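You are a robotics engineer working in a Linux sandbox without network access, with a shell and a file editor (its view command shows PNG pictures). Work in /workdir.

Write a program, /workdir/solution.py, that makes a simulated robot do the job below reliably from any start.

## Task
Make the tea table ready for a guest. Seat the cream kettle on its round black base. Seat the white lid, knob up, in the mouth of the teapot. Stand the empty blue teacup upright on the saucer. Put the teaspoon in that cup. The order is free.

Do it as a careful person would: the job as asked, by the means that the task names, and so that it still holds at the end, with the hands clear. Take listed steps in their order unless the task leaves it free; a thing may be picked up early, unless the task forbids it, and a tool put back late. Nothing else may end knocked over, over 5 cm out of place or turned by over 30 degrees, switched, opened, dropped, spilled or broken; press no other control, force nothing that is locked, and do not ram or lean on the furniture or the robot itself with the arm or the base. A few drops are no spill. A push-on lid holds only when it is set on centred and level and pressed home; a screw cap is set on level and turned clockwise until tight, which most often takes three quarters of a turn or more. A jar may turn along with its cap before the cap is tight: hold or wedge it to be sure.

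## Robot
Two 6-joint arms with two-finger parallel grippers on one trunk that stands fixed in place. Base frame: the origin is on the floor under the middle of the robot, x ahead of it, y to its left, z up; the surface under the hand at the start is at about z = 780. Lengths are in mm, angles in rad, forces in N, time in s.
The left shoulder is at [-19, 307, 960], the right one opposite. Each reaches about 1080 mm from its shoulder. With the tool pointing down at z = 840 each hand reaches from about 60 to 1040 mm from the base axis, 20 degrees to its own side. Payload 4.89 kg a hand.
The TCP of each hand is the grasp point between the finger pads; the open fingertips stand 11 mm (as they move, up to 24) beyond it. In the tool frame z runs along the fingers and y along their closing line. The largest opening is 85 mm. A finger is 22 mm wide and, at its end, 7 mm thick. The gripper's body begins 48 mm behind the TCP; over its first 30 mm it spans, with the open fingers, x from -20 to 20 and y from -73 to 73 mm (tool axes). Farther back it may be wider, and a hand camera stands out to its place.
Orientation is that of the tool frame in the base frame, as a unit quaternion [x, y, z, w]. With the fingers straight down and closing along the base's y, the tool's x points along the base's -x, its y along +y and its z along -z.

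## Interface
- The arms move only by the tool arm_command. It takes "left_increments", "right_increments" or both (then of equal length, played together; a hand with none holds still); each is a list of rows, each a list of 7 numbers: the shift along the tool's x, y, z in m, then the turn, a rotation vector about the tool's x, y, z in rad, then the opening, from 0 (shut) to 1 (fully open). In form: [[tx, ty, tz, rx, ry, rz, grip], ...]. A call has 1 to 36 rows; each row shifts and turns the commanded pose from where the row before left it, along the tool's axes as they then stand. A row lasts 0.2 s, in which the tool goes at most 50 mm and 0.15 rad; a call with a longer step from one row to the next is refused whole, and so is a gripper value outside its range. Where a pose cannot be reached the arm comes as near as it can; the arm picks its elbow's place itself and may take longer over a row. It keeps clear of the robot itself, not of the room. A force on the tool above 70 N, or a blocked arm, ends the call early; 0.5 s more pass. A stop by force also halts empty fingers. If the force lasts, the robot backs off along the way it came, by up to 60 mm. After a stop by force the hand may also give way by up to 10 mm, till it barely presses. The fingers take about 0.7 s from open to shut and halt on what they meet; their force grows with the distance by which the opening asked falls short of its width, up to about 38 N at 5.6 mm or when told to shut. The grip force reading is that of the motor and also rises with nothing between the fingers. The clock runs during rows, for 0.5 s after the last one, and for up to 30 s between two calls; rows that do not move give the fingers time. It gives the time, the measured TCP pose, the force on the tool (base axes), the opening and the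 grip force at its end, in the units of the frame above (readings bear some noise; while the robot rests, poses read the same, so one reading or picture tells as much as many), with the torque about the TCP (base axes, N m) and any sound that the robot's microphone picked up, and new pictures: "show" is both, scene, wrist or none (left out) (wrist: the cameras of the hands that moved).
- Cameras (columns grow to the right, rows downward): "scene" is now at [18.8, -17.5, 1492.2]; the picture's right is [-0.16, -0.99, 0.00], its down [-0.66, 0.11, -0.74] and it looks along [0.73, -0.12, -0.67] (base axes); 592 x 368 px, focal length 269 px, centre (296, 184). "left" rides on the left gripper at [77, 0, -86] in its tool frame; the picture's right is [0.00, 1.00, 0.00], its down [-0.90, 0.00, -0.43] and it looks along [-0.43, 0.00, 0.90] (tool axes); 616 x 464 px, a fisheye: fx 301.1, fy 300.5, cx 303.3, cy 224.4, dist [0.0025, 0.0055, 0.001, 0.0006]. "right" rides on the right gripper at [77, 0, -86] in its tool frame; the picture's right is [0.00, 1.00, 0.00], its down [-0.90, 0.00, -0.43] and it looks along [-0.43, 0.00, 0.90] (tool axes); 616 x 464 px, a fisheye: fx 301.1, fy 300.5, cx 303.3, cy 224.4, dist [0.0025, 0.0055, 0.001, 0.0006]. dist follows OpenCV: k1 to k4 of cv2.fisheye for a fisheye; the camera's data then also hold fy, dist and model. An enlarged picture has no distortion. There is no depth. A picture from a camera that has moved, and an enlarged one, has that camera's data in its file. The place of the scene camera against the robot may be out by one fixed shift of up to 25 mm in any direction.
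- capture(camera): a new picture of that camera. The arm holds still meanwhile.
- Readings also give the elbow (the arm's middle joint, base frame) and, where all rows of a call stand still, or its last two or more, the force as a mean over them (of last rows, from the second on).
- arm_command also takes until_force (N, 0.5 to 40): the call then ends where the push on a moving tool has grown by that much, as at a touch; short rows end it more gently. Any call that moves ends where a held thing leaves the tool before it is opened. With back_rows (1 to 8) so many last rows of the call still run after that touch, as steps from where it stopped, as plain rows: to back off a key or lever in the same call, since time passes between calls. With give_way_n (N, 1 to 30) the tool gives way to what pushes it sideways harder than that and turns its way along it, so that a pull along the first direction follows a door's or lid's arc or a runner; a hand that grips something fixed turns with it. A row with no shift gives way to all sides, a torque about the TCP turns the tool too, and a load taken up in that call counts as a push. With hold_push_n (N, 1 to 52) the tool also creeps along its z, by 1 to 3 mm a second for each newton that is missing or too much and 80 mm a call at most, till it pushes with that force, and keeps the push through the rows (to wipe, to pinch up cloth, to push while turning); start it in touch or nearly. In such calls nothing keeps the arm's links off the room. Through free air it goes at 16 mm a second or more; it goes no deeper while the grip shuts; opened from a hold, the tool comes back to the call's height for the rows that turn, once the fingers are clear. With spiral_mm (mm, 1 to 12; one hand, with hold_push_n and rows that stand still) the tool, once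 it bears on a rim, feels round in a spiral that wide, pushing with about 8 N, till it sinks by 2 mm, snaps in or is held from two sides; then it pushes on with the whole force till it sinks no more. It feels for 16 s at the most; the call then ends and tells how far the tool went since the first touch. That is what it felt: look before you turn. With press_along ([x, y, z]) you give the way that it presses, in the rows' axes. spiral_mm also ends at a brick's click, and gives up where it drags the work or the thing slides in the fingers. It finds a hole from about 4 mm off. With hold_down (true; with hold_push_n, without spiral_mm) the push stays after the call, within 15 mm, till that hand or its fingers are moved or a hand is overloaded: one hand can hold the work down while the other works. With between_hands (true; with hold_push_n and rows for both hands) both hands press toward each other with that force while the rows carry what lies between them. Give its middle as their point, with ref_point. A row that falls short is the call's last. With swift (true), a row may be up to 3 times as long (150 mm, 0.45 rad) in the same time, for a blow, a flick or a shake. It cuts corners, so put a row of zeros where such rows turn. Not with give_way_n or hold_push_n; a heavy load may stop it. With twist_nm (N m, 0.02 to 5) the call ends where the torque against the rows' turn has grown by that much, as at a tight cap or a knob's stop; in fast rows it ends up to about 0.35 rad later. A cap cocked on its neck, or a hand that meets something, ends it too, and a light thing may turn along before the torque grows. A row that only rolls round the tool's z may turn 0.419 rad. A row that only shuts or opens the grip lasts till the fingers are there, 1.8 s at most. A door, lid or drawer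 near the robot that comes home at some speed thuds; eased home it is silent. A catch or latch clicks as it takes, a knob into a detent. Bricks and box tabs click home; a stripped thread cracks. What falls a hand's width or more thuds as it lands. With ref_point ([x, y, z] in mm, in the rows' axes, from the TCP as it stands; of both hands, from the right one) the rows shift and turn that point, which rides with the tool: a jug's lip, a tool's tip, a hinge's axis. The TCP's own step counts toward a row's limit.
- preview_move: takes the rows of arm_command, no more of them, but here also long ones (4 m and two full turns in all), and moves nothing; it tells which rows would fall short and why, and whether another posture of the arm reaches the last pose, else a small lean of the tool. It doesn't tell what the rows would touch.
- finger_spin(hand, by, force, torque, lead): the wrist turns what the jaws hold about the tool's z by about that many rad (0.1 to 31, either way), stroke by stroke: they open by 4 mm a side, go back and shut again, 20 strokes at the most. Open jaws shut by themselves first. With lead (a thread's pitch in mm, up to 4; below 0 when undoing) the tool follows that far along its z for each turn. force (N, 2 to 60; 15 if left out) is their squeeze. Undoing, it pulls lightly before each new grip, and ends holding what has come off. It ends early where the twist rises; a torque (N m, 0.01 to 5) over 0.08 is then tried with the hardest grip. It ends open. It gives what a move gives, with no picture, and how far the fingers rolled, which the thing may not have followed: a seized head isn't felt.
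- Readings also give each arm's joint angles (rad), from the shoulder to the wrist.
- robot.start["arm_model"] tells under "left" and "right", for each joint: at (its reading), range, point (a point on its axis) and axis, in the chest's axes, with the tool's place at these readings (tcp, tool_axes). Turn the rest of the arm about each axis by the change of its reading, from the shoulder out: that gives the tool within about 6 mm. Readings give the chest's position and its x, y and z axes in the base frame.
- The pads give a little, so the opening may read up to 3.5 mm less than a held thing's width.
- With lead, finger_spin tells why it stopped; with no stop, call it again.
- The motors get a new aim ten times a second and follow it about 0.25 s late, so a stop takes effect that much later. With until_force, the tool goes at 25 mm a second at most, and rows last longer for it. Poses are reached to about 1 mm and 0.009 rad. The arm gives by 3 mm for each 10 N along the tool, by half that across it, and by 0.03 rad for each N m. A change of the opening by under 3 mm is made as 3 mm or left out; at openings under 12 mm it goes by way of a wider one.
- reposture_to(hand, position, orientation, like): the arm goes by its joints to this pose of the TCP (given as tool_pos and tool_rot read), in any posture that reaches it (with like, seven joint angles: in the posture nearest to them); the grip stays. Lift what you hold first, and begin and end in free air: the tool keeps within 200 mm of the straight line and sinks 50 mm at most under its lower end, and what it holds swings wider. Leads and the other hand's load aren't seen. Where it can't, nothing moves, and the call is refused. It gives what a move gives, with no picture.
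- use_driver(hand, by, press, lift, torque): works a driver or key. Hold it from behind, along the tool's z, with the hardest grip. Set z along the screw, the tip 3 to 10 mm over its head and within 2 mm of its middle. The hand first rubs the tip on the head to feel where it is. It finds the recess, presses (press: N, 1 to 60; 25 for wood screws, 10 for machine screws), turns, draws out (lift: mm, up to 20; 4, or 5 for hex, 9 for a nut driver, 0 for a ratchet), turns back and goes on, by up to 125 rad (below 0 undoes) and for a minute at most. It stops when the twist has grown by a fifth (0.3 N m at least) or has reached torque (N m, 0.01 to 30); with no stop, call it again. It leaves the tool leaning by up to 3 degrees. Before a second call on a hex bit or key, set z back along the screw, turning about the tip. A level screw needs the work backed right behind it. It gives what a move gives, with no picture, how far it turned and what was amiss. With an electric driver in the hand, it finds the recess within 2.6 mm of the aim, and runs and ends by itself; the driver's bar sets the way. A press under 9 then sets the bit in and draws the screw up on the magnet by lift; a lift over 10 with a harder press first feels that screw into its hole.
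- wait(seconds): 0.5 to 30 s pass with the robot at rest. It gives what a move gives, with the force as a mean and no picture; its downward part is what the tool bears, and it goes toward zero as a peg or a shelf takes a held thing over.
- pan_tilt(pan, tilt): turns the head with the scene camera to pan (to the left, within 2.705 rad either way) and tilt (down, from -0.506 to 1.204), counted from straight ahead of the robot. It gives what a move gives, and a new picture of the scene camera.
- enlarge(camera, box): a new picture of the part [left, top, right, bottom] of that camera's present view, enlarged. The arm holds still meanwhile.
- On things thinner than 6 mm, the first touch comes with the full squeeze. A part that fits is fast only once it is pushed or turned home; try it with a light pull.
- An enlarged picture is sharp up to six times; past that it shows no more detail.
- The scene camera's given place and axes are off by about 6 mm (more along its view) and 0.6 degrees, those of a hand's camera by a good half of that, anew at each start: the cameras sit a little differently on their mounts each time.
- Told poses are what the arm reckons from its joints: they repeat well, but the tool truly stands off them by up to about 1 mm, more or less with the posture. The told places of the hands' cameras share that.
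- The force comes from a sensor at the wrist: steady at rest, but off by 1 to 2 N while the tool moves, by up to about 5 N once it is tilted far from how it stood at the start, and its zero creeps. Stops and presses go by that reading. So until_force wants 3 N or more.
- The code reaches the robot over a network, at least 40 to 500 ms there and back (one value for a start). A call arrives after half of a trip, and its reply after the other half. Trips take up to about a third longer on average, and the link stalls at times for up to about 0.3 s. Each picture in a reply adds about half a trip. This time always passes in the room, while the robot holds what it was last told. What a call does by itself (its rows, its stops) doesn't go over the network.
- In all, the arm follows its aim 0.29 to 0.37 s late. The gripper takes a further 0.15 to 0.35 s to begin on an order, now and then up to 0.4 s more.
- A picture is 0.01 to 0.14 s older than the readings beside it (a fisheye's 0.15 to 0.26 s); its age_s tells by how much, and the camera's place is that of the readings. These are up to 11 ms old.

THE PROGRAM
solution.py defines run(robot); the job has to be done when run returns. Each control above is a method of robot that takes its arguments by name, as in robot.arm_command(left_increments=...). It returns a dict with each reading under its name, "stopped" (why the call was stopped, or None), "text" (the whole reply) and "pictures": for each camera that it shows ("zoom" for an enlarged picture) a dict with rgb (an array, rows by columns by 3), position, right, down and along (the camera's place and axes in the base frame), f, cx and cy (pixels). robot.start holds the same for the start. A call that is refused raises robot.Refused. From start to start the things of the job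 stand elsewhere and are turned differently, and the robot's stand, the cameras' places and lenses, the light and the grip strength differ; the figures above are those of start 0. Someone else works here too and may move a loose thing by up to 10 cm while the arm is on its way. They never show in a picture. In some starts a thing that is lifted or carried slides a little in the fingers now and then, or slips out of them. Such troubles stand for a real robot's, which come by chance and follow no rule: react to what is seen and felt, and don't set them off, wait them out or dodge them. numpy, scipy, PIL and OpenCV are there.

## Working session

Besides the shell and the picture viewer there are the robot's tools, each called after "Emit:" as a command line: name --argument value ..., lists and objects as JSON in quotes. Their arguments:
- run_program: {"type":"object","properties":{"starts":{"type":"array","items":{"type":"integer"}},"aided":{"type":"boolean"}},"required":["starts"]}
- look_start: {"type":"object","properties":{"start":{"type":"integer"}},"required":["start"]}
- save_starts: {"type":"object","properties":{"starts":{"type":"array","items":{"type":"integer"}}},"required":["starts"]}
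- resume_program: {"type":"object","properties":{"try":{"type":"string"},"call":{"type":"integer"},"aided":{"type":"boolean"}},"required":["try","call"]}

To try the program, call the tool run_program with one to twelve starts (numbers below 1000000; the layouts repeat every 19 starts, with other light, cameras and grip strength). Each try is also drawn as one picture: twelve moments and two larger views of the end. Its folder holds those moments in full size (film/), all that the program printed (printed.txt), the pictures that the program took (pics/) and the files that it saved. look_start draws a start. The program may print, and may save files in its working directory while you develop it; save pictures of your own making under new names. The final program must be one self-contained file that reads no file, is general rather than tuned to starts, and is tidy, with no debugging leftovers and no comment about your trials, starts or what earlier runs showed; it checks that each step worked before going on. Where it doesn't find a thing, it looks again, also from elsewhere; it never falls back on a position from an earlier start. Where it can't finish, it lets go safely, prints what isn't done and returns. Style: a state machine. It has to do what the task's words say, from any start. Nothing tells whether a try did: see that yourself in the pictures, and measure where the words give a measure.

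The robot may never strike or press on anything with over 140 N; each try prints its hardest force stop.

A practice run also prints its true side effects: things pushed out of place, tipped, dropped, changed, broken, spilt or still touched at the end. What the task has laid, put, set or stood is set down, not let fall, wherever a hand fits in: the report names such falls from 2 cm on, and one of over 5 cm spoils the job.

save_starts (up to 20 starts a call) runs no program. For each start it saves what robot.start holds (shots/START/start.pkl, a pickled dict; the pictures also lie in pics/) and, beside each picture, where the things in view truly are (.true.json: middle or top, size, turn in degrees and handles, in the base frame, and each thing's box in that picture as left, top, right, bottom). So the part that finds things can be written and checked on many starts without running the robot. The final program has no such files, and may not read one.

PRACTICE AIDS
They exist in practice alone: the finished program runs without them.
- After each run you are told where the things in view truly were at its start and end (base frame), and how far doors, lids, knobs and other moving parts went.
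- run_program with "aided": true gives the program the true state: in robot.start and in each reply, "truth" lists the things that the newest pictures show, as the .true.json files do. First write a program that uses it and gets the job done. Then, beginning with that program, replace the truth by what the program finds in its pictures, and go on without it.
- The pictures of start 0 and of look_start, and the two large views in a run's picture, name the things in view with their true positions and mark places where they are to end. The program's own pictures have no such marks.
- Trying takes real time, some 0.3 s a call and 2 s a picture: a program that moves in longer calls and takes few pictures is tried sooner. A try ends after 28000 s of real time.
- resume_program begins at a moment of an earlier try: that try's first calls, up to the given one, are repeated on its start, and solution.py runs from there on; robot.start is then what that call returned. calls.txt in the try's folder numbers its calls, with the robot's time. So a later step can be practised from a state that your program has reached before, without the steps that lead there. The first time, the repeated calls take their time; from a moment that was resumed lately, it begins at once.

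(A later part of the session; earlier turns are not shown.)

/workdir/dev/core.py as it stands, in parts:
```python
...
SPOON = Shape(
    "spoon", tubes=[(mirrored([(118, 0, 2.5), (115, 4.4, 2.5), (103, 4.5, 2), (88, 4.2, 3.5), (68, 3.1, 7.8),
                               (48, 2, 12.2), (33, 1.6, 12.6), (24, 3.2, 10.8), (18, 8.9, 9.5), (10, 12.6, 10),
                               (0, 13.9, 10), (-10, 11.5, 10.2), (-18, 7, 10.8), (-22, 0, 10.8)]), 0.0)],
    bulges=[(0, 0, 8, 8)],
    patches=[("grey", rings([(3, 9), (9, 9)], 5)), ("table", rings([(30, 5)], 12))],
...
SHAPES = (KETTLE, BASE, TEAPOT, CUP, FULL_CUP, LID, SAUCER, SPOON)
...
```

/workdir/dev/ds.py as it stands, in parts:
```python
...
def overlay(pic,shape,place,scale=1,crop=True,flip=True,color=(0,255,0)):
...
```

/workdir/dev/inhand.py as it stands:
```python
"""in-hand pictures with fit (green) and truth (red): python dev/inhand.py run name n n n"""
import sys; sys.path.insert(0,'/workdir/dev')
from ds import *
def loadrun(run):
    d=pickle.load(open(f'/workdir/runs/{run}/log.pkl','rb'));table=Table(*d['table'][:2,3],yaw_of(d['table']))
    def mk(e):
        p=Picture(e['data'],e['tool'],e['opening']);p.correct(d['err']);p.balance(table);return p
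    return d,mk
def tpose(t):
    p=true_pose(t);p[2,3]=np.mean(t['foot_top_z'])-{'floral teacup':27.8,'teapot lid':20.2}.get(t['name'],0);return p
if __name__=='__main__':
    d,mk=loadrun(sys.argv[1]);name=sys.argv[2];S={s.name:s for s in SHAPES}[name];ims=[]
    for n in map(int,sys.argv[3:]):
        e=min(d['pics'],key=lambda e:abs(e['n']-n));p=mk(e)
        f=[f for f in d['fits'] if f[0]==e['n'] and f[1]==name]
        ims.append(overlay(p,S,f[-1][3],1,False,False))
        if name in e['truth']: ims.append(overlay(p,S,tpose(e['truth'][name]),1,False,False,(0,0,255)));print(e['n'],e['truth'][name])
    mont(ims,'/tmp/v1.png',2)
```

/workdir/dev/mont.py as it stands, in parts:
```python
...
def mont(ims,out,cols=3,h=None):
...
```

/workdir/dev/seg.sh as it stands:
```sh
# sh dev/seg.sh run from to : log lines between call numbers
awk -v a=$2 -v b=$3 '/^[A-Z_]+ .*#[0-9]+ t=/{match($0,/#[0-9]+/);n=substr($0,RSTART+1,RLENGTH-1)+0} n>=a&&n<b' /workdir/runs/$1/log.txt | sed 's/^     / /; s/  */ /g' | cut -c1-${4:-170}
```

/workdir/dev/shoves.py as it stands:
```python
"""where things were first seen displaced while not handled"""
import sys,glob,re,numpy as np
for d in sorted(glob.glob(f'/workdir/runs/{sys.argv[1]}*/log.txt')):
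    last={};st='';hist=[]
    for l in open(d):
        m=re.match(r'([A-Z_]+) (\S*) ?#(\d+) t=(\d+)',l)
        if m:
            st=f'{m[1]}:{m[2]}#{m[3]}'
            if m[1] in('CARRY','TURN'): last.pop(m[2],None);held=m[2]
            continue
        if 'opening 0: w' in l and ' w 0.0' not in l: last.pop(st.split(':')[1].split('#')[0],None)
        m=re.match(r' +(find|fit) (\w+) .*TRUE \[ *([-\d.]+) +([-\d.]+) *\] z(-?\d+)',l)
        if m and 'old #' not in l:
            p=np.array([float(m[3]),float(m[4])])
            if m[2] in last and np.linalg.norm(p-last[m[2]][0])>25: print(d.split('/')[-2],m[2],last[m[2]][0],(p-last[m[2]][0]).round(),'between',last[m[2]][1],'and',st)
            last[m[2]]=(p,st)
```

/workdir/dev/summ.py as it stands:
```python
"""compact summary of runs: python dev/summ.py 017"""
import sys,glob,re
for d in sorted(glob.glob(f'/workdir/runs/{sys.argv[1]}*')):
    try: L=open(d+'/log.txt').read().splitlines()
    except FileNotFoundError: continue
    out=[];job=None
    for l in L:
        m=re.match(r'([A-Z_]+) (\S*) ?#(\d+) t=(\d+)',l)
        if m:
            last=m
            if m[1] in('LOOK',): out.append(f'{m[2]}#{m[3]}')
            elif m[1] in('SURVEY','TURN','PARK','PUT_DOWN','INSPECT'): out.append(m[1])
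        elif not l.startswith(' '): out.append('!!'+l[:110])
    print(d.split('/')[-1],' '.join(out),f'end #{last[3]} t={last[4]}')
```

Emit:
run_program --starts '[200,201,202,203,204,205,206,207]' --aided true

```text
start 200: the program ran to its end; ended at 360 s after 173 calls; force stops 0; side effects: none; picture: runs/025_start200/film.png
truly, at the start (base frame, mm): kettle middle [905.0, -603.0, 938.0], turned 131.0 degrees; kettle base middle [1061.0, -279.0, 851.0], turned -147.0 degrees; teapot lid middle [778.0, -421.0, 860.0], turned 110.0 degrees; teapot middle [885.0, -85.0, 899.0], turned -171.0 degrees; floral teacup middle [648.0, -360.0, 868.0], turned -43.0 degrees; floral saucer middle [529.0, -204.0, 849.0], turned 111.0 degrees; teaspoon middle [704.0, -181.0, 847.0], turned -35.0 degrees; floral teacup middle [511.0, -12.0, 868.0], turned 45.0 degrees; milk jug middle [617.0, 65.0, 890.0], turned 45.0 degrees; Q key middle [419.0, -654.0, 841.0], slid to -0.0 (shut 0.0, open 6.0); A key middle [397.0, -643.0, 833.0], slid to -0.0 (shut 0.0, open 6.0); Z key middle [375.0, -633.0, 825.0], slid to -0.0 (shut 0.0, open 6.0); W key middle [404.0, -669.0, 841.0], slid to -0.0 (shut 0.0, open 6.0); S key middle [383.0, -658.0, 833.0], slid to -0.0 (shut 0.0, open 6.0); X key middle [361.0, -648.0, 825.0], slid to -0.0 (shut 0.0, open 6.0); E key middle [390.0, -684.0, 841.0], slid to -0.0 (shut 0.0, open 6.0)
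truly, at the end (base frame, mm): kettle middle [1029.0, -270.0, 954.0], turned 165.0 degrees; kettle base middle [1061.0, -279.0, 851.0], turned -147.0 degrees; teapot lid middle [882.0, -85.0, 969.0], turned 114.0 degrees; teapot middle [885.0, -85.0, 899.0], turned -171.0 degrees; floral teacup middle [536.0, -213.0, 873.0], turned -46.0 degrees; floral saucer middle [529.0, -204.0, 849.0], turned 111.0 degrees; teaspoon middle [504.0, -180.0, 896.0], turned -45.0 degrees; floral teacup middle [916.0, -637.0, 1448.0], turned -136.0 degrees; milk jug middle [617.0, 65.0, 890.0], turned 45.0 degrees; tea tin middle [805.0, -745.0, 1471.0], turned -134.0 degrees; floral teacup middle [511.0, -12.0, 868.0], turned 45.0 degrees
truly, parts that move: Q key slides from 0 (shut) to 6 (open) mm: -0 at the start, -0 to -0 on the way, -0 at the end; A key slides from 0 (shut) to 6 (open) mm: -0 at the start, -0 to -0 on the way, -0 at the end; Z key slides from 0 (shut) to 6 (open) mm: -0 at the start, -0 to -0 on the way, -0 at the end; W key slides from 0 (shut) to 6 (open) mm: -0 at the start, -0 to -0 on the way, -0 at the end; S key slides from 0 (shut) to 6 (open) mm: -0 at the start, -0 to -0 on the way, -0 at the end; X key slides from 0 (shut) to 6 (open) mm: -0 at the start, -0 to -0 on the way, -0 at the end; E key slides from 0 (shut) to 6 (open) mm: -0 at the start, -0 to -0 on the way, -0 at the end; kettle lid turns from 0 (shut) to 82 (open) degrees: -0 at the start, -0 to -0 on the way, -0 at the end

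start 201: the program ran to its end; ended at 294 s after 177 calls; force stops 0; side effects: none; picture: runs/025_start201/film.png
truly, at the start (base frame, mm): kettle middle [983.0, -530.0, 938.0], turned 168.0 degrees; kettle base middle [1138.0, -337.0, 851.0], turned 51.0 degrees; teapot lid middle [901.0, -277.0, 860.0], turned 13.0 degrees; teapot middle [930.0, -61.0, 899.0], turned -45.0 degrees; floral teacup middle [752.0, -329.0, 868.0], turned 8.0 degrees; floral saucer middle [489.0, -47.0, 849.0], turned 67.0 degrees; teaspoon middle [820.0, -139.0, 847.0], turned 167.0 degrees; Q key middle [419.0, -654.0, 841.0], slid to -0.0 (shut 0.0, open 6.0); A key middle [397.0, -644.0, 833.0], slid to -0.0 (shut 0.0, open 6.0); Z key middle [375.0, -633.0, 825.0], slid to -0.0 (shut 0.0, open 6.0); floral teacup middle [627.0, 104.0, 868.0], turned 45.0 degrees; W key middle [404.0, -669.0, 841.0], slid to -0.0 (shut 0.0, open 6.0); S key middle [382.0, -658.0, 833.0], slid to -0.0 (shut 0.0, open 6.0); X key middle [360.0, -648.0, 825.0], slid to -0.0 (shut 0.0, open 6.0); E key middle [389.0, -684.0, 841.0], slid to -0.0 (shut 0.0, open 6.0); D key middle [368.0, -673.0, 833.0], slid to -0.0 (shut 0.0, open 6.0)
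truly, at the end (base frame, mm): kettle middle [1107.0, -329.0, 954.0], turned 165.0 degrees; kettle base middle [1138.0, -337.0, 851.0], turned 51.0 degrees; teapot lid middle [933.0, -64.0, 969.0], turned 14.0 degrees; teapot middle [930.0, -61.0, 899.0], turned -45.0 degrees; floral teacup middle [498.0, -42.0, 873.0], turned 15.0 degrees; floral saucer middle [489.0, -47.0, 849.0], turned 67.0 degrees; teaspoon middle [516.0, -61.0, 896.0], turned 152.0 degrees; yellow floral tea towel middle [383.0, 495.0, 1441.0], its own corners [[303.0, 527.0, 1331.0], [426.0, 439.0, 1323.0], [442.0, 448.0, 1336.0], [343.0, 542.0, 1327.0]], 18% lying open; floral teacup middle [916.0, -637.0, 1448.0], turned -136.0 degrees; floral teacup middle [627.0, 104.0, 868.0], turned 45.0 degrees; tea tin middle [805.0, -745.0, 1471.0], turned -134.0 degrees
truly, parts that move: Q key slides from 0 (shut) to 6 (open) mm: -0 at the start, -0 to -0 on the way, -0 at the end; A key slides from 0 (shut) to 6 (open) mm: -0 at the start, -0 to -0 on the way, -0 at the end; Z key slides from 0 (shut) to 6 (open) mm: -0 at the start, -0 to -0 on the way, -0 at the end; W key slides from 0 (shut) to 6 (open) mm: -0 at the start, -0 to -0 on the way, -0 at the end; S key slides from 0 (shut) to 6 (open) mm: -0 at the start, -0 to -0 on the way, -0 at the end; X key slides from 0 (shut) to 6 (open) mm: -0 at the start, -0 to -0 on the way, -0 at the end; E key slides from 0 (shut) to 6 (open) mm: -0 at the start, -0 to -0 on the way, -0 at the end; D key slides from 0 (shut) to 6 (open) mm: -0 at the start, -0 to -0 on the way, -0 at the end

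start 202: the program ran to its end; ended at 365 s after 188 calls; force stops 0; side effects: none; picture: runs/025_start202/film.png
truly, at the start (base frame, mm): kettle middle [904.0, -596.0, 938.0], turned 45.0 degrees; kettle base middle [1018.0, -351.0, 851.0], turned 117.0 degrees; teapot lid middle [776.0, -509.0, 860.0], turned 144.0 degrees; teapot middle [889.0, -37.0, 899.0], turned 129.0 degrees; floral teacup middle [598.0, -346.0, 868.0], turned -54.0 degrees; floral saucer middle [486.0, -202.0, 849.0], turned 122.0 degrees; teaspoon middle [834.0, -237.0, 847.0], turned -133.0 degrees; floral teacup middle [511.0, -12.0, 868.0], turned 45.0 degrees; milk jug middle [617.0, 65.0, 890.0], turned 45.0 degrees; Q key middle [419.0, -654.0, 841.0], slid to -0.0 (shut 0.0, open 6.0); A key middle [397.0, -643.0, 833.0], slid to -0.0 (shut 0.0, open 6.0); W key middle [404.0, -669.0, 841.0], slid to -0.0 (shut 0.0, open 6.0); Z key middle [375.0, -633.0, 825.0], slid to -0.0 (shut 0.0, open 6.0); S key middle [383.0, -658.0, 833.0], slid to -0.0 (shut 0.0, open 6.0); E key middle [390.0, -684.0, 841.0], slid to -0.0 (shut 0.0, open 6.0); X key middle [361.0, -648.0, 825.0], slid to -0.0 (shut 0.0, open 6.0)
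truly, at the end (base frame, mm): kettle middle [987.0, -342.0, 954.0], turned 164.0 degrees; kettle base middle [1018.0, -351.0, 851.0], turned 117.0 degrees; teapot lid middle [887.0, -34.0, 969.0], turned 152.0 degrees; teapot middle [889.0, -37.0, 899.0], turned 129.0 degrees; floral teacup middle [492.0, -209.0, 873.0], turned -47.0 degrees; floral saucer middle [486.0, -202.0, 849.0], turned 122.0 degrees; teaspoon middle [508.0, -177.0, 896.0], turned -135.0 degrees; floral teacup middle [916.0, -637.0, 1448.0], turned -136.0 degrees; milk jug middle [617.0, 65.0, 890.0], turned 45.0 degrees; kettle lid middle [1014.0, -351.0, 1055.0], turned to -0.0 degrees (shut 0.0, open 82.0); tea tin middle [805.0, -745.0, 1471.0], turned -134.0 degrees; floral teacup middle [511.0, -12.0, 868.0], turned 45.0 degrees
truly, parts that move: Q key slides from 0 (shut) to 6 (open) mm: -0 at the start, -0 to -0 on the way, -0 at the end; A key slides from 0 (shut) to 6 (open) mm: -0 at the start, -0 to -0 on the way, -0 at the end; W key slides from 0 (shut) to 6 (open) mm: -0 at the start, -0 to -0 on the way, -0 at the end; Z key slides from 0 (shut) to 6 (open) mm: -0 at the start, -0 to -0 on the way, -0 at the end; S key slides from 0 (shut) to 6 (open) mm: -0 at the start, -0 to -0 on the way, -0 at the end; E key slides from 0 (shut) to 6 (open) mm: -0 at the start, -0 to -0 on the way, -0 at the end; X key slides from 0 (shut) to 6 (open) mm: -0 at the start, -0 to -0 on the way, -0 at the end; D key slides from 0 (shut) to 6 (open) mm: -0 at the start, -0 to -0 on the way, -0 at the end

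start 203: the program ran to its end; ended at 331 s after 174 calls; force stops 0; side effects: none; picture: runs/025_start203/film.png
truly, at the start (base frame, mm): kettle middle [937.0, -562.0, 938.0], turned -178.0 degrees; kettle base middle [1101.0, -316.0, 851.0], turned 111.0 degrees; teapot lid middle [789.0, -417.0, 860.0], turned 119.0 degrees; teapot middle [900.0, -52.0, 899.0], turned 130.0 degrees; floral teacup middle [629.0, -351.0, 868.0], turned -63.0 degrees; floral saucer middle [519.0, -154.0, 849.0], turned -12.0 degrees; teaspoon middle [862.0, -221.0, 847.0], turned -12.0 degrees; floral teacup middle [568.0, 45.0, 868.0], turned 45.0 degrees; Q key middle [419.0, -654.0, 841.0], slid to -0.0 (shut 0.0, open 6.0); milk jug middle [674.0, 123.0, 890.0], turned 45.0 degrees; A key middle [397.0, -643.0, 833.0], slid to -0.0 (shut 0.0, open 6.0); W key middle [404.0, -669.0, 841.0], slid to -0.0 (shut 0.0, open 6.0); S key middle [383.0, -658.0, 833.0], slid to -0.0 (shut 0.0, open 6.0); E key middle [390.0, -684.0, 841.0], slid to -0.0 (shut 0.0, open 6.0); Z key middle [375.0, -633.0, 825.0], slid to -0.0 (shut 0.0, open 6.0); D key middle [368.0, -673.0, 833.0], slid to -0.0 (shut 0.0, open 6.0)
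truly, at the end (base frame, mm): kettle middle [1067.0, -316.0, 954.0], turned -179.0 degrees; kettle base middle [1101.0, -316.0, 851.0], turned 111.0 degrees; teapot lid middle [898.0, -49.0, 969.0], turned 129.0 degrees; teapot middle [900.0, -52.0, 899.0], turned 130.0 degrees; floral teacup middle [524.0, -164.0, 873.0], turned -61.0 degrees; floral saucer middle [519.0, -154.0, 849.0], turned -12.0 degrees; teaspoon middle [486.0, -141.0, 896.0], turned -18.0 degrees; floral teacup middle [568.0, 45.0, 868.0], turned 45.0 degrees; tea tin middle [805.0, -745.0, 1471.0], turned -134.0 degrees; milk jug middle [674.0, 123.0, 890.0], turned 45.0 degrees
truly, parts that move: Q key slides from 0 (shut) to 6 (open) mm: -0 at the start, -0 to -0 on the way, -0 at the end; A key slides from 0 (shut) to 6 (open) mm: -0 at the start, -0 to -0 on the way, -0 at the end; W key slides from 0 (shut) to 6 (open) mm: -0 at the start, -0 to -0 on the way, -0 at the end; S key slides from 0 (shut) to 6 (open) mm: -0 at the start, -0 to -0 on the way, -0 at the end; E key slides from 0 (shut) to 6 (open) mm: -0 at the start, -0 to -0 on the way, -0 at the end; Z key slides from 0 (shut) to 6 (open) mm: -0 at the start, -0 to -0 on the way, -0 at the end; D key slides from 0 (shut) to 6 (open) mm: -0 at the start, -0 to -0 on the way, -0 at the end; X key slides from 0 (shut) to 6 (open) mm: -0 at the start, -0 to -0 on the way, -0 at the end

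start 204: the program ran to its end; ended at 559 s after 237 calls; force stops 0; side effects: none; picture: runs/025_start204/film.png
truly, at the start (base frame, mm): kettle middle [908.0, -547.0, 938.0], turned -37.0 degrees; kettle base middle [1123.0, -328.0, 851.0], turned -27.0 degrees; teapot lid middle [846.0, -312.0, 860.0], turned 99.0 degrees; teapot middle [907.0, -84.0, 899.0], turned -45.0 degrees; floral teacup middle [652.0, -262.0, 868.0], turned -46.0 degrees; floral saucer middle [513.0, -66.0, 849.0], turned -110.0 degrees; teaspoon middle [722.0, 20.0, 847.0], turned 21.0 degrees; Q key middle [419.0, -654.0, 841.0], slid to -0.0 (shut 0.0, open 6.0); A key middle [397.0, -644.0, 833.0], slid to -0.0 (shut 0.0, open 6.0); W key middle [404.0, -669.0, 841.0], slid to -0.0 (shut 0.0, open 6.0); Z key middle [375.0, -633.0, 825.0], slid to -0.0 (shut 0.0, open 6.0); S key middle [382.0, -658.0, 833.0], slid to -0.0 (shut 0.0, open 6.0); E key middle [389.0, -684.0, 841.0], slid to -0.0 (shut 0.0, open 6.0); kettle lid middle [886.0, -530.0, 1039.0], turned to -0.0 degrees (shut 0.0, open 82.0); X key middle [360.0, -648.0, 825.0], slid to -0.0 (shut 0.0, open 6.0); D key middle [368.0, -673.0, 833.0], slid to -0.0 (shut 0.0, open 6.0)
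truly, at the end (base frame, mm): kettle middle [1091.0, -321.0, 954.0], turned 165.0 degrees; kettle base middle [1123.0, -328.0, 851.0], turned -27.0 degrees; teapot lid middle [912.0, -86.0, 969.0], turned 87.0 degrees; teapot middle [907.0, -84.0, 899.0], turned -45.0 degrees; floral teacup middle [520.0, -73.0, 873.0], turned -46.0 degrees; floral saucer middle [513.0, -66.0, 849.0], turned -110.0 degrees; teaspoon middle [479.0, -55.0, 896.0], turned -15.0 degrees; floral teacup middle [916.0, -637.0, 1448.0], turned -136.0 degrees; floral teacup middle [604.0, 80.0, 868.0], turned 45.0 degrees; tea tin middle [805.0, -745.0, 1471.0], turned -134.0 degrees
truly, parts that move: Q key slides from 0 (shut) to 6 (open) mm: -0 at the start, -0 to -0 on the way, -0 at the end; A key slides from 0 (shut) to 6 (open) mm: -0 at the start, -0 to -0 on the way, -0 at the end; W key slides from 0 (shut) to 6 (open) mm: -0 at the start, -0 to -0 on the way, -0 at the end; Z key slides from 0 (shut) to 6 (open) mm: -0 at the start, -0 to -0 on the way, -0 at the end; S key slides from 0 (shut) to 6 (open) mm: -0 at the start, -0 to -0 on the way, -0 at the end; E key slides from 0 (shut) to 6 (open) mm: -0 at the start, -0 to -0 on the way, -0 at the end; kettle lid turns from 0 (shut) to 82 (open) degrees: -0 at the start, -0 to -0 on the way, -0 at the end; X key slides from 0 (shut) to 6 (open) mm: -0 at the start, -0 to -0 on the way, -0 at the end

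start 205: the program ran to its end; ended at 390 s after 193 calls; force stops 0; side effects: none; picture: runs/025_start205/film.png
truly, at the start (base frame, mm): kettle middle [905.0, -558.0, 938.0], turned -70.0 degrees; kettle base middle [1090.0, -280.0, 851.0], turned -48.0 degrees; teapot lid middle [780.0, -394.0, 860.0], turned -144.0 degrees; teapot middle [917.0, -39.0, 899.0], turned -41.0 degrees; floral teacup middle [678.0, -317.0, 868.0], turned 57.0 degrees; floral saucer middle [419.0, -85.0, 849.0], turned -107.0 degrees; teaspoon middle [643.0, -194.0, 847.0], turned -142.0 degrees; floral teacup middle [599.0, 75.0, 868.0], turned 45.0 degrees; Q key middle [419.0, -654.0, 841.0], slid to -0.0 (shut 0.0, open 6.0); W key middle [404.0, -669.0, 841.0], slid to -0.0 (shut 0.0, open 6.0); A key middle [397.0, -643.0, 833.0], slid to -0.0 (shut 0.0, open 6.0); S key middle [383.0, -658.0, 833.0], slid to -0.0 (shut 0.0, open 6.0); E key middle [390.0, -684.0, 841.0], slid to -0.0 (shut 0.0, open 6.0); Z key middle [375.0, -633.0, 825.0], slid to -0.0 (shut 0.0, open 6.0); D key middle [368.0, -673.0, 833.0], slid to -0.0 (shut 0.0, open 6.0); R key middle [375.0, -699.0, 841.0], slid to -0.0 (shut 0.0, open 6.0)
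truly, at the end (base frame, mm): kettle middle [1059.0, -272.0, 954.0], turned 164.0 degrees; kettle base middle [1090.0, -280.0, 851.0], turned -48.0 degrees; teapot lid middle [920.0, -41.0, 969.0], turned -141.0 degrees; teapot middle [917.0, -39.0, 899.0], turned -41.0 degrees; floral teacup middle [421.0, -75.0, 873.0], turned 73.0 degrees; floral saucer middle [419.0, -85.0, 849.0], turned -107.0 degrees; teaspoon middle [447.0, -70.0, 896.0], turned -151.0 degrees; floral teacup middle [916.0, -637.0, 1448.0], turned -136.0 degrees; floral teacup middle [599.0, 75.0, 868.0], turned 45.0 degrees; tea tin middle [805.0, -745.0, 1471.0], turned -134.0 degrees; milk jug middle [705.0, 153.0, 890.0], turned 45.0 degrees
truly, parts that move: Q key slides from 0 (shut) to 6 (open) mm: -0 at the start, -0 to -0 on the way, -0 at the end; W key slides from 0 (shut) to 6 (open) mm: -0 at the start, -0 to -0 on the way, -0 at the end; A key slides from 0 (shut) to 6 (open) mm: -0 at the start, -0 to -0 on the way, -0 at the end; S key slides from 0 (shut) to 6 (open) mm: -0 at the start, -0 to -0 on the way, -0 at the end; E key slides from 0 (shut) to 6 (open) mm: -0 at the start, -0 to -0 on the way, -0 at the end; Z key slides from 0 (shut) to 6 (open) mm: -0 at the start, -0 to -0 on the way, -0 at the end; D key slides from 0 (shut) to 6 (open) mm: -0 at the start, -0 to -0 on the way, -0 at the end; R key slides from 0 (shut) to 6 (open) mm: -0 at the start, -0 to -0 on the way, -0 at the end

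start 206: the program ran to its end; ended at 435 s after 209 calls; force stops 0; side effects: none; picture: runs/025_start206/film.png
truly, at the start (base frame, mm): kettle middle [861.0, -500.0, 938.0], turned -35.0 degrees; kettle base middle [1115.0, -274.0, 851.0], turned 110.0 degrees; teapot lid middle [800.0, -233.0, 860.0], turned -22.0 degrees; teapot middle [806.0, -6.0, 899.0], turned -54.0 degrees; floral teacup middle [595.0, -298.0, 868.0], turned 94.0 degrees; floral saucer middle [602.0, -74.0, 849.0], turned 136.0 degrees; teaspoon middle [701.0, -178.0, 847.0], turned 45.0 degrees; floral teacup middle [526.0, 56.0, 868.0], turned 45.0 degrees; Q key middle [419.0, -654.0, 841.0], slid to -0.0 (shut 0.0, open 6.0); A key middle [397.0, -644.0, 833.0], slid to -0.0 (shut 0.0, open 6.0); Z key middle [375.0, -633.0, 825.0], slid to -0.0 (shut 0.0, open 6.0); W key middle [404.0, -669.0, 841.0], slid to -0.0 (shut 0.0, open 6.0); S key middle [382.0, -658.0, 833.0], slid to -0.0 (shut 0.0, open 6.0); X key middle [360.0, -648.0, 825.0], slid to -0.0 (shut 0.0, open 6.0); kettle lid middle [838.0, -483.0, 1039.0], turned to -0.0 degrees (shut 0.0, open 82.0); E key middle [389.0, -684.0, 841.0], slid to -0.0 (shut 0.0, open 6.0)
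truly, at the end (base frame, mm): kettle middle [1083.0, -266.0, 954.0], turned 164.0 degrees; kettle base middle [1115.0, -274.0, 851.0], turned 110.0 degrees; teapot lid middle [809.0, -9.0, 969.0], turned -20.0 degrees; teapot middle [806.0, -6.0, 899.0], turned -54.0 degrees; floral teacup middle [601.0, -63.0, 873.0], turned 91.0 degrees; floral saucer middle [602.0, -74.0, 849.0], turned 136.0 degrees; teaspoon middle [579.0, -102.0, 897.0], turned 42.0 degrees; floral teacup middle [916.0, -637.0, 1448.0], turned -136.0 degrees; floral teacup middle [526.0, 56.0, 868.0], turned 45.0 degrees; milk jug middle [632.0, 134.0, 890.0], turned 45.0 degrees; tea tin middle [805.0, -745.0, 1471.0], turned -134.0 degrees
truly, parts that move: Q key slides from 0 (shut) to 6 (open) mm: -0 at the start, -0 to -0 on the way, -0 at the end; A key slides from 0 (shut) to 6 (open) mm: -0 at the start, -0 to -0 on the way, -0 at the end; Z key slides from 0 (shut) to 6 (open) mm: -0 at the start, -0 to -0 on the way, -0 at the end; W key slides from 0 (shut) to 6 (open) mm: -0 at the start, -0 to -0 on the way, -0 at the end; S key slides from 0 (shut) to 6 (open) mm: -0 at the start, -0 to -0 on the way, -0 at the end; X key slides from 0 (shut) to 6 (open) mm: -0 at the start, -0 to -0 on the way, -0 at the end; kettle lid turns from 0 (shut) to 82 (open) degrees: -0 at the start, -0 to -0 on the way, -0 at the end; E key slides from 0 (shut) to 6 (open) mm: -0 at the start, -0 to -0 on the way, -0 at the end

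start 207: the program ran to its end; ended at 583 s after 286 calls; force stops 0; side effects: none; picture: runs/025_start207/film.png
truly, at the start (base frame, mm): kettle middle [972.0, -550.0, 938.0], turned 43.0 degrees; kettle base middle [1117.0, -294.0, 851.0], turned -127.0 degrees; teapot lid middle [906.0, -243.0, 860.0], turned -12.0 degrees; teapot middle [961.0, -83.0, 899.0], turned 135.0 degrees; floral teacup middle [650.0, -339.0, 868.0], turned -149.0 degrees; floral saucer middle [548.0, -203.0, 849.0], turned -56.0 degrees; teaspoon middle [672.0, -39.0, 847.0], turned 127.0 degrees; Q key middle [419.0, -654.0, 841.0], slid to -0.0 (shut 0.0, open 6.0); A key middle [397.0, -644.0, 833.0], slid to -0.0 (shut 0.0, open 6.0); W key middle [404.0, -669.0, 841.0], slid to -0.0 (shut 0.0, open 6.0); Z key middle [375.0, -633.0, 825.0], slid to -0.0 (shut 0.0, open 6.0); S key middle [382.0, -658.0, 833.0], slid to -0.0 (shut 0.0, open 6.0); E key middle [389.0, -684.0, 841.0], slid to -0.0 (shut 0.0, open 6.0); X key middle [360.0, -648.0, 825.0], slid to -0.0 (shut 0.0, open 6.0); D key middle [368.0, -673.0, 833.0], slid to -0.0 (shut 0.0, open 6.0); R key middle [375.0, -699.0, 841.0], slid to -0.0 (shut 0.0, open 6.0)
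truly, at the end (base frame, mm): kettle middle [1085.0, -288.0, 954.0], turned 165.0 degrees; kettle base middle [1117.0, -294.0, 851.0], turned -127.0 degrees; teapot lid middle [958.0, -80.0, 969.0], turned -15.0 degrees; teapot middle [961.0, -83.0, 899.0], turned 135.0 degrees; floral teacup middle [542.0, -213.0, 873.0], turned -129.0 degrees; floral saucer middle [548.0, -203.0, 849.0], turned -56.0 degrees; teaspoon middle [571.0, -230.0, 896.0], turned 128.0 degrees; yellow floral tea towel middle [383.0, 495.0, 1441.0], its own corners [[303.0, 527.0, 1331.0], [426.0, 439.0, 1323.0], [442.0, 448.0, 1336.0], [343.0, 542.0, 1327.0]], 18% lying open; floral teacup middle [916.0, -637.0, 1448.0], turned -136.0 degrees; floral teacup middle [603.0, 80.0, 868.0], turned 45.0 degrees; tea tin middle [805.0, -745.0, 1471.0], turned -134.0 degrees
truly, parts that move: Q key slides from 0 (shut) to 6 (open) mm: -0 at the start, -0 to -0 on the way, -0 at the end; A key slides from 0 (shut) to 6 (open) mm: -0 at the start, -0 to -0 on the way, -0 at the end; W key slides from 0 (shut) to 6 (open) mm: -0 at the start, -0 to -0 on the way, -0 at the end; Z key slides from 0 (shut) to 6 (open) mm: -0 at the start, -0 to -0 on the way, -0 at the end; S key slides from 0 (shut) to 6 (open) mm: -0 at the start, -0 to -0 on the way, -0 at the end; E key slides from 0 (shut) to 6 (open) mm: -0 at the start, -0 to -0 on the way, -0 at the end; X key slides from 0 (shut) to 6 (open) mm: -0 at the start, -0 to -0 on the way, -0 at the end; D key slides from 0 (shut) to 6 (open) mm: -0 at the start, -0 to -0 on the way, -0 at the end
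```

```bash
cd /workdir && python dev/summ.py 025; python dev/shoves.py 025
```

```text
025_start200 SURVEY cup#22 spoon#57 lid#91 kettle#125 INSPECT end #172 t=356
025_start201 SURVEY cup#22 spoon#56 !!set_down: the spoon is not seen in the fingers PUT_DOWN spoon#89 lid#98 kettle#128 INSPECT end #176 t=292
025_start202 SURVEY cup#22 spoon#57 lid#89 kettle#122 TURN kettle#141 INSPECT end #187 t=362
025_start203 SURVEY cup#22 spoon#55 lid#90 kettle#125 INSPECT end #173 t=328
025_start204 SURVEY cup#22 spoon#55 !!grasp: the fingers missed the spoon PUT_DOWN spoon#69 !!grasp: the fingers missed the spoon PUT_DOWN spoon#85 !!grasp: the fingers missed the spoon PUT_DOWN lid#101 kettle#136 TURN kettle#156 spoon#188 INSPECT end #236 t=555
025_start205 SURVEY cup#22 spoon#57 lid#92 kettle#126 TURN kettle#144 INSPECT end #192 t=387
025_start206 SURVEY cup#22 !!grasp: the fingers missed the cup PUT_DOWN cup#37 spoon#72 !!set_down: the spoon has left the fingers PUT_DOWN spoon#99 lid#108 kettle#142 TURN kettle#161 INSPECT end #208 t=432
025_start207 SURVEY cup#22 !!grasp: the fingers missed the cup PUT_DOWN cup#36 !!lift_over: a move was cut short (stopped in row 6 (right hand): the held thing left the tool; the commanded po PUT_DOWN lid#58 !!grasp: a move was cut short (stopped in row 7 (right hand): the held thing left the tool; the commanded pose i PUT_DOWN lid#74 kettle#104 TURN kettle#122 !!carry: the kettle is not seen in the fingers PUT_DOWN cup#146 spoon#180 kettle#215 !!The kettle has slid in the fingers. PUT_DOWN kettle#237 INSPECT end #285 t=580
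025_start206 cup [ 595.9 -310.4] [ 58. -71.] between APPROACH:cup#28 and LOOK:cup#37
025_start207 cup [ 660.6 -332.6] [58. 49.] between APPROACH:cup#28 and LOOK:cup#36
```

```bash
cd /workdir && sh dev/seg.sh 025_start201 70 90 140 | grep -v "^ fit"; sh dev/seg.sh 025_start206 84 101 140| grep -v "^ fit"; echo; sh dev/seg.sh 025_start204 61 101 140 | grep "find spoon\|opening 0\|stopped"; sh dev/seg.sh 025_start204 188 215 140 | grep "find spoon\|opening 0\|stopped\|loose"; echo;  sh dev/seg.sh 025_start207 130 147 140;  sh dev/seg.sh 025_start207 222 270 140 | grep "kettle\|#"
```

```text
CARRY spoon #71 t=114
 loose spoon 0.93 [ 772. -128.1] z28.3 yaw-13 tilt3.8 d[-0.5 0.9 3.5] TRUE [ 772.4 -128.4] z25 yaw-14 tilt1
CARRY spoon #74 t=118
 loose spoon 0.86 [ 606.7 -127.7] z27.4 yaw-13 tilt4.0 d[-0.3 0.2 -0.2] TRUE [ 607.4 -128.4] z24 yaw-14 tilt1
LIFT_OVER spoon #76 t=119
ALIGN spoon #77 t=122
 loose spoon 0.93 [494.1 -49.7] z88.2 yaw-30 tilt39.1 d[-0.8 0.2 -0.3] TRUE [482.4 -43. ] z72 yaw-30 tilt43
SET_DOWN spoon #80 t=125
 #82 stopped: stopped in row 10 (right hand): [[-0.1, 1.3, 2.1]]
 loose spoon 0.33 [495.8 -48. ] z19.8 yaw-29 tilt38.9 d[ 0.4 0.9 -1.2] TRUE [483.4 -42. ] z5 yaw-30 tilt42
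set_down: the spoon is not seen in the fingers
RECOVER spoon #84 t=133
 loose spoon 0.40 [492.6 -43.2] z31.3 yaw-31 tilt23.7 d[-2.7 5.7 10.3] TRUE [483.4 -42. ] z5 yaw-30 tilt42
PUT_DOWN spoon #86 t=134
 #87 stopped: stopped in row 5 (right hand): [[0.3, 0.7, 1.5]]
 #88 opening 30: w 30.0 ff 0 F [0.3 0.7 1.5]->[0.2 1. 1.1] tool [523.9 -65.4 917.5]
CHOOSE spoon #89 t=141
LOOK spoon #89 t=141
 find spoon 0.23 [551.8 -78.9] z0.0 yaw-177 tilt0.0 TRUE [473.6 -38.5] z2 yaw-28 tilt44
 loose spoon 1.00 [490.4 -45.7] z8.9 yaw-28 tilt40.9 d[-5.5 4.1 -7.2] TRUE [473.6 -38.5] z2 yaw-28 tilt44
 find cup 0.68 [485.8 -45. ] z0.0 yaw15 tilt0.0 TRUE [486. -45.2] z5 yaw15 tilt0
CARRY spoon #87 t=166
 loose spoon 0.81 [ 735.9 -148.8] z17.0 yaw-137 tilt16.3 d[ 0.7 -5. -7.9] TRUE [ 736.1 -145.3] z2 yaw-137 tilt19
LIFT_OVER spoon #89 t=168
ALIGN spoon #90 t=172
 loose spoon 0.88 [595.1 -80.4] z87.0 yaw-133 tilt38.8 d[-0.5 -0.1 -1.3] TRUE [606.2 -65.7] z66 yaw-129 tilt49
SET_DOWN spoon #93 t=175
 #95 stopped: stopped in row 10 (right hand): [[0.0, -0.4, 1.7]]
set_down: the spoon has left the fingers
RECOVER spoon #96 t=184
PUT_DOWN spoon #97 t=185
 #98 opening 30: w 30.0 ff 0 F [-0.1 -0.7 1.7]->[ 0.2 -0.3 1.4] tool [ 581. -109.7 932.3]
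CHOOSE spoon #99 t=191
LOOK spoon #99 t=191
 find spoon 0.21 [579.2 -49.9] z0.0 yaw-112 tilt0.0 TRUE [614.7 -69.9] z3 yaw-138 tilt44
 loose spoon 1.00 [601. -83.8] z13.5 yaw-139 tilt43.9 d[ 4. -4.5 -7.9] TRUE [614.7 -69.9] z3 yaw-138 tilt44
 find cup 0.76 [602.3 -74.9] z0.0 yaw92 tilt0.0 TRUE [601.2 -75.4] z5 yaw91 tilt0

 find spoon 0.90 [766.3 37.5] z0.0 yaw-159 tilt0.0 TRUE [766.8 37.2] z0 yaw-159 tilt0
 #67 opening 0: w 2.8 ff 31 F [-0.2 0. 0.5]->[-0.4 0.2 0.4] tool [698.5 12.3 867.5]
 find spoon 0.91 [760. 52.8] z0.0 yaw-148 tilt0.0 TRUE [760.6 53. ] z-3 yaw-150 tilt13
 find spoon 0.84 [759.7 53.3] z0.0 yaw-148 tilt0.0 TRUE [760.6 53. ] z-3 yaw-150 tilt13
 #83 opening 0: w 2.8 ff 30 F [-0.2 0.3 -0.3]->[-0.1 -0.1 0.3] tool [698.8 13.8 867.5]
 find spoon 0.88 [769.5 35.7] z0.0 yaw-165 tilt0.0 TRUE [769.6 35.6] z-3 yaw-166 tilt13
 find spoon 0.93 [769.3 35.3] z0.0 yaw-165 tilt0.0 TRUE [769.6 35.6] z-3 yaw-166 tilt13
 #99 opening 0: w 2.8 ff 30 F [0. 0.1 0.2]->[0.5 0.7 1.7] tool [686.9 13.8 867.3]
 find spoon 0.85 [773.3 0.4] z0.0 yaw173 tilt0.0 TRUE [771.4 -0.5] z-3 yaw171 tilt13
 find spoon 0.87 [771.5 0.4] z0.0 yaw172 tilt0.0 TRUE [771.4 -0.5] z-3 yaw171 tilt13
 #201 opening 0: w 7.6 ff 36 F [0.3 0.5 0.9]->[0.1 0.4 0.9] tool [704.7 9.2 865.7]
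 loose spoon 0.98 [772.1 -3.4] z27.8 yaw170 tilt14.2 d[-0.3 -3.9 2.6] TRUE [771.3 -1.3] z21 yaw170 tilt14
 loose spoon 0.95 [ 677.9 -163.3] z28.4 yaw170 tilt14.2 d[-0.1 0.2 -0. ] TRUE [ 677.3 -161.3] z22 yaw170 tilt14
 loose spoon 0.95 [ 572.3 -199. ] z27.6 yaw170 tilt14.3 d[-0.1 0. -0.3] TRUE [ 572.3 -197.3] z22 yaw170 tilt14
 loose spoon 0.98 [504.6 -64.5] z87.6 yaw165 tilt39.0 d[-0.1 -0.3 0.1] TRUE [517.4 -67.4] z72 yaw165 tilt40
 loose spoon 0.93 [498.5 -56.4] z14.3 yaw170 tilt52.5 d[-7.7 7.1 -6.4] TRUE [518.9 -67. ] z6 yaw163 tilt39

GRASP kettle #134 t=268
 #138 opening 0: w 22.9 ff 33 F [0. 1.8 0. ]->[0.6 2.1 0.1] tool [ 854.5 -491.7 995.3]
CARRY kettle #139 t=282
 loose kettle 0.28 [ 936.9 -549.9] z25.3 yaw148 tilt8.2 d[ 8.2 -13.4 -16. ] TRUE(nose down) [ 915.1 -531.6] z5 yaw148 tilt4.5
carry: the kettle is not seen in the fingers
RECOVER kettle #141 t=283
 loose kettle 0.28 [ 936.6 -550.1] z24.6 yaw148 tilt8.0 d[ 7.9 -13.5 -16.8] TRUE(nose down) [ 915.1 -531.6] z5 yaw148 tilt4.5
PUT_DOWN kettle #143 t=286
 #144 stopped: stopped in row 5 (right hand): [[-0.1, 2.0, -7.3]]
 #145 opening 51: w 51.3 ff 0 F [-0.1 2. -7.3]->[-0.1 2.2 2.3] tool [ 853.7 -490.9 1036.7]
CHOOSE kettle #146 t=296
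LOOK cup #146 t=296
 find cup 0.93 [ 630.6 -294.1] z0.0 yaw-118 tilt0.0 TRUE [ 632. -294.2] z0 yaw-119 tilt0
 fit cup 0.28 [ 563. -217.4] z0.1 yaw-150 tilt0.0 d[-7.8 4.3 0.1] TRUE [ 632. -294.2] z0 yaw-119 tilt0
 loose cup 0.31 [ 558.2 -224. ] z1.5 yaw-150 tilt1.1 d[-12.7 -2.3 1.5] TRUE [ 632. -294.2] z0 yaw-119 tilt0
 fit cup 0.93 [ 630.6 -294.1] z0.0 yaw-118 tilt0.0 d[-0. -0. 0.] TRUE [ 632. -294.2] z0 yaw-119 tilt0
 find saucer 0.70 [ 546.6 -202.8] z0.0 yaw0 tilt0.0 TRUE [ 548. -203.] z0 yaw-56 tilt0
 fit saucer 0.88 [ 546.6 -202.8] z0.0 yaw0 tilt0.0 d[-0.3 -0. 0. ] TRUE [ 548. -203.] z0 yaw-56 tilt0
 fit saucer 0.88 [ 546.6 -202.8] z0.0 yaw0 tilt0.0 d[-0. -0. 0.] TRUE [ 548. -203.] z0 yaw-56 tilt0
GRASP kettle #227 t=443
 #231 opening 0: w 22.3 ff 32 F [-0.5 1. 0.6]->[ 0.2 2.2 -0.1] tool [ 837.7 -489.6 994.5]
CARRY kettle #232 t=457
 loose kettle 0.91 [ 903.4 -528.3] z20.5 yaw151 tilt3.4 d[-10. 5.1 -19.7] TRUE(nose down) [ 904.5 -530. ] z21 yaw150 tilt3.2
The kettle has slid in the fingers.
PUT_DOWN kettle #234 t=458
 #235 stopped: stopped in row 11 (right hand): [[-1.0, 2.1, -9.9]]
 #236 opening 51: w 50.8 ff 0 F [-1. 2.1 -9.9]->[-3.6 4.2 -2.4] tool [ 837.1 -488.2 1014.6]
CHOOSE kettle #237 t=469
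LOOK kettle #237 t=469
 find kettle 0.60 [ 909.2 -531.6] z0.0 yaw150 tilt0.0 TRUE [ 910.3 -532.8] z0 yaw150 tilt0
 fit kettle 0.84 [ 909.2 -531.6] z0.0 yaw150 tilt0.0 d[ 0.6 -0.6 0. ] TRUE [ 910.3 -532.8] z0 yaw150 tilt0
 fit kettle 0.83 [ 909.2 -531.6] z0.0 yaw150 tilt0.0 d[0. 0. 0.] TRUE [ 910.3 -532.8] z0 yaw150 tilt0
APPROACH kettle #245 t=486
 #246 opening 51: w 50.8 ff 0 F [ 0.7 -0.1 0.1]->[ 0.8 -0.2 -0.2] tool [ 999.6 -307.6 1089.1]
 find kettle 0.25 [ 863.7 -516.1] z0.0 yaw144 tilt0.0 TRUE [ 910.3 -532.8] z0 yaw150 tilt0
 fit kettle 0.80 [ 908.8 -530.5] z0.0 yaw150 tilt0.0 d[-0.4 1.1 0. ] TRUE [ 910.3 -532.8] z0 yaw150 tilt0
GRASP kettle #251 t=501
 #255 opening 0: w 22.3 ff 32 F [ 0.2 1.7 -0.1]->[ 0.5 2.3 -0.1] tool [ 832.3 -486.3 994.6]
CARRY kettle #256 t=515
 loose kettle 0.93 [ 911.3 -532.6] z40.8 yaw150 tilt0.7 d[ 2.8 -1.6 0.4] TRUE(nose down) [ 910.1 -533.1] z41 yaw150 tilt0.8
LIFT_OVER kettle #258 t=516
ALIGN kettle #259 t=530
 loose kettle 0.88 [1115.5 -294.1] z43.6 yaw165 tilt0.1 d[ 0.5 -0.1 0.7] TRUE [1116.4 -296.2] z45 yaw165 tilt0
SET_DOWN kettle #262 t=534
 #264 stopped: stopped in row 15 (right hand): [[1.0, 2.2, -4.6]]
 loose kettle 0.88 [1115.2 -294.7] z14.7 yaw165 tilt0.1 d[-0.2 0.1 -0.3] TRUE [1116.4 -296.2] z16 yaw165 tilt0
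RELEASE kettle #266 t=541
 #267 opening 51: w 51.3 ff 0 F [ 1.2 1.6 -6.5]->[0.4 1.9 0.2] tool [1028.9 -271.1 1008.4]
CHECK kettle #268 t=549
 fit kettle 0.85 [1114.6 -295.5] z14.7 yaw165 tilt0.0 d[-0.6 -0.8 -0.1] TRUE [1115.4 -296.2] z16 yaw165 tilt0
```

```bash
cd /workdir && cat > /tmp/h5.py <<'E'
import sys; sys.path.insert(0,'/workdir/dev')
from inhand import *
ims=[]
for run,n in (('025_start201',79),('025_start201',84),('024_start107',81),('025_start206',92)):
    d,mk=loadrun(run);e=min(d['pics'],key=lambda e:abs(e['n']-n));p=mk(e)
    f=[f for f in d['fits'] if f[0]==e['n'] and f[1]=='spoon']
    ims.append(overlay(p,SPOON,f[0][2],1,False,False)[180:560,150:470])
mont(ims,'/tmp/v1.png',4)
E
python /tmp/h5.py; python -c "
import sys; sys.path.insert(0,'dev')
from core import *
print({s.name:round(s.size) for s in SHAPES})"
```

```text
{'kettle': 152, 'base': 90, 'teapot': 139, 'cup': 61, 'full cup': 77, 'lid': 44, 'saucer': 68, 'spoon': 73}
```

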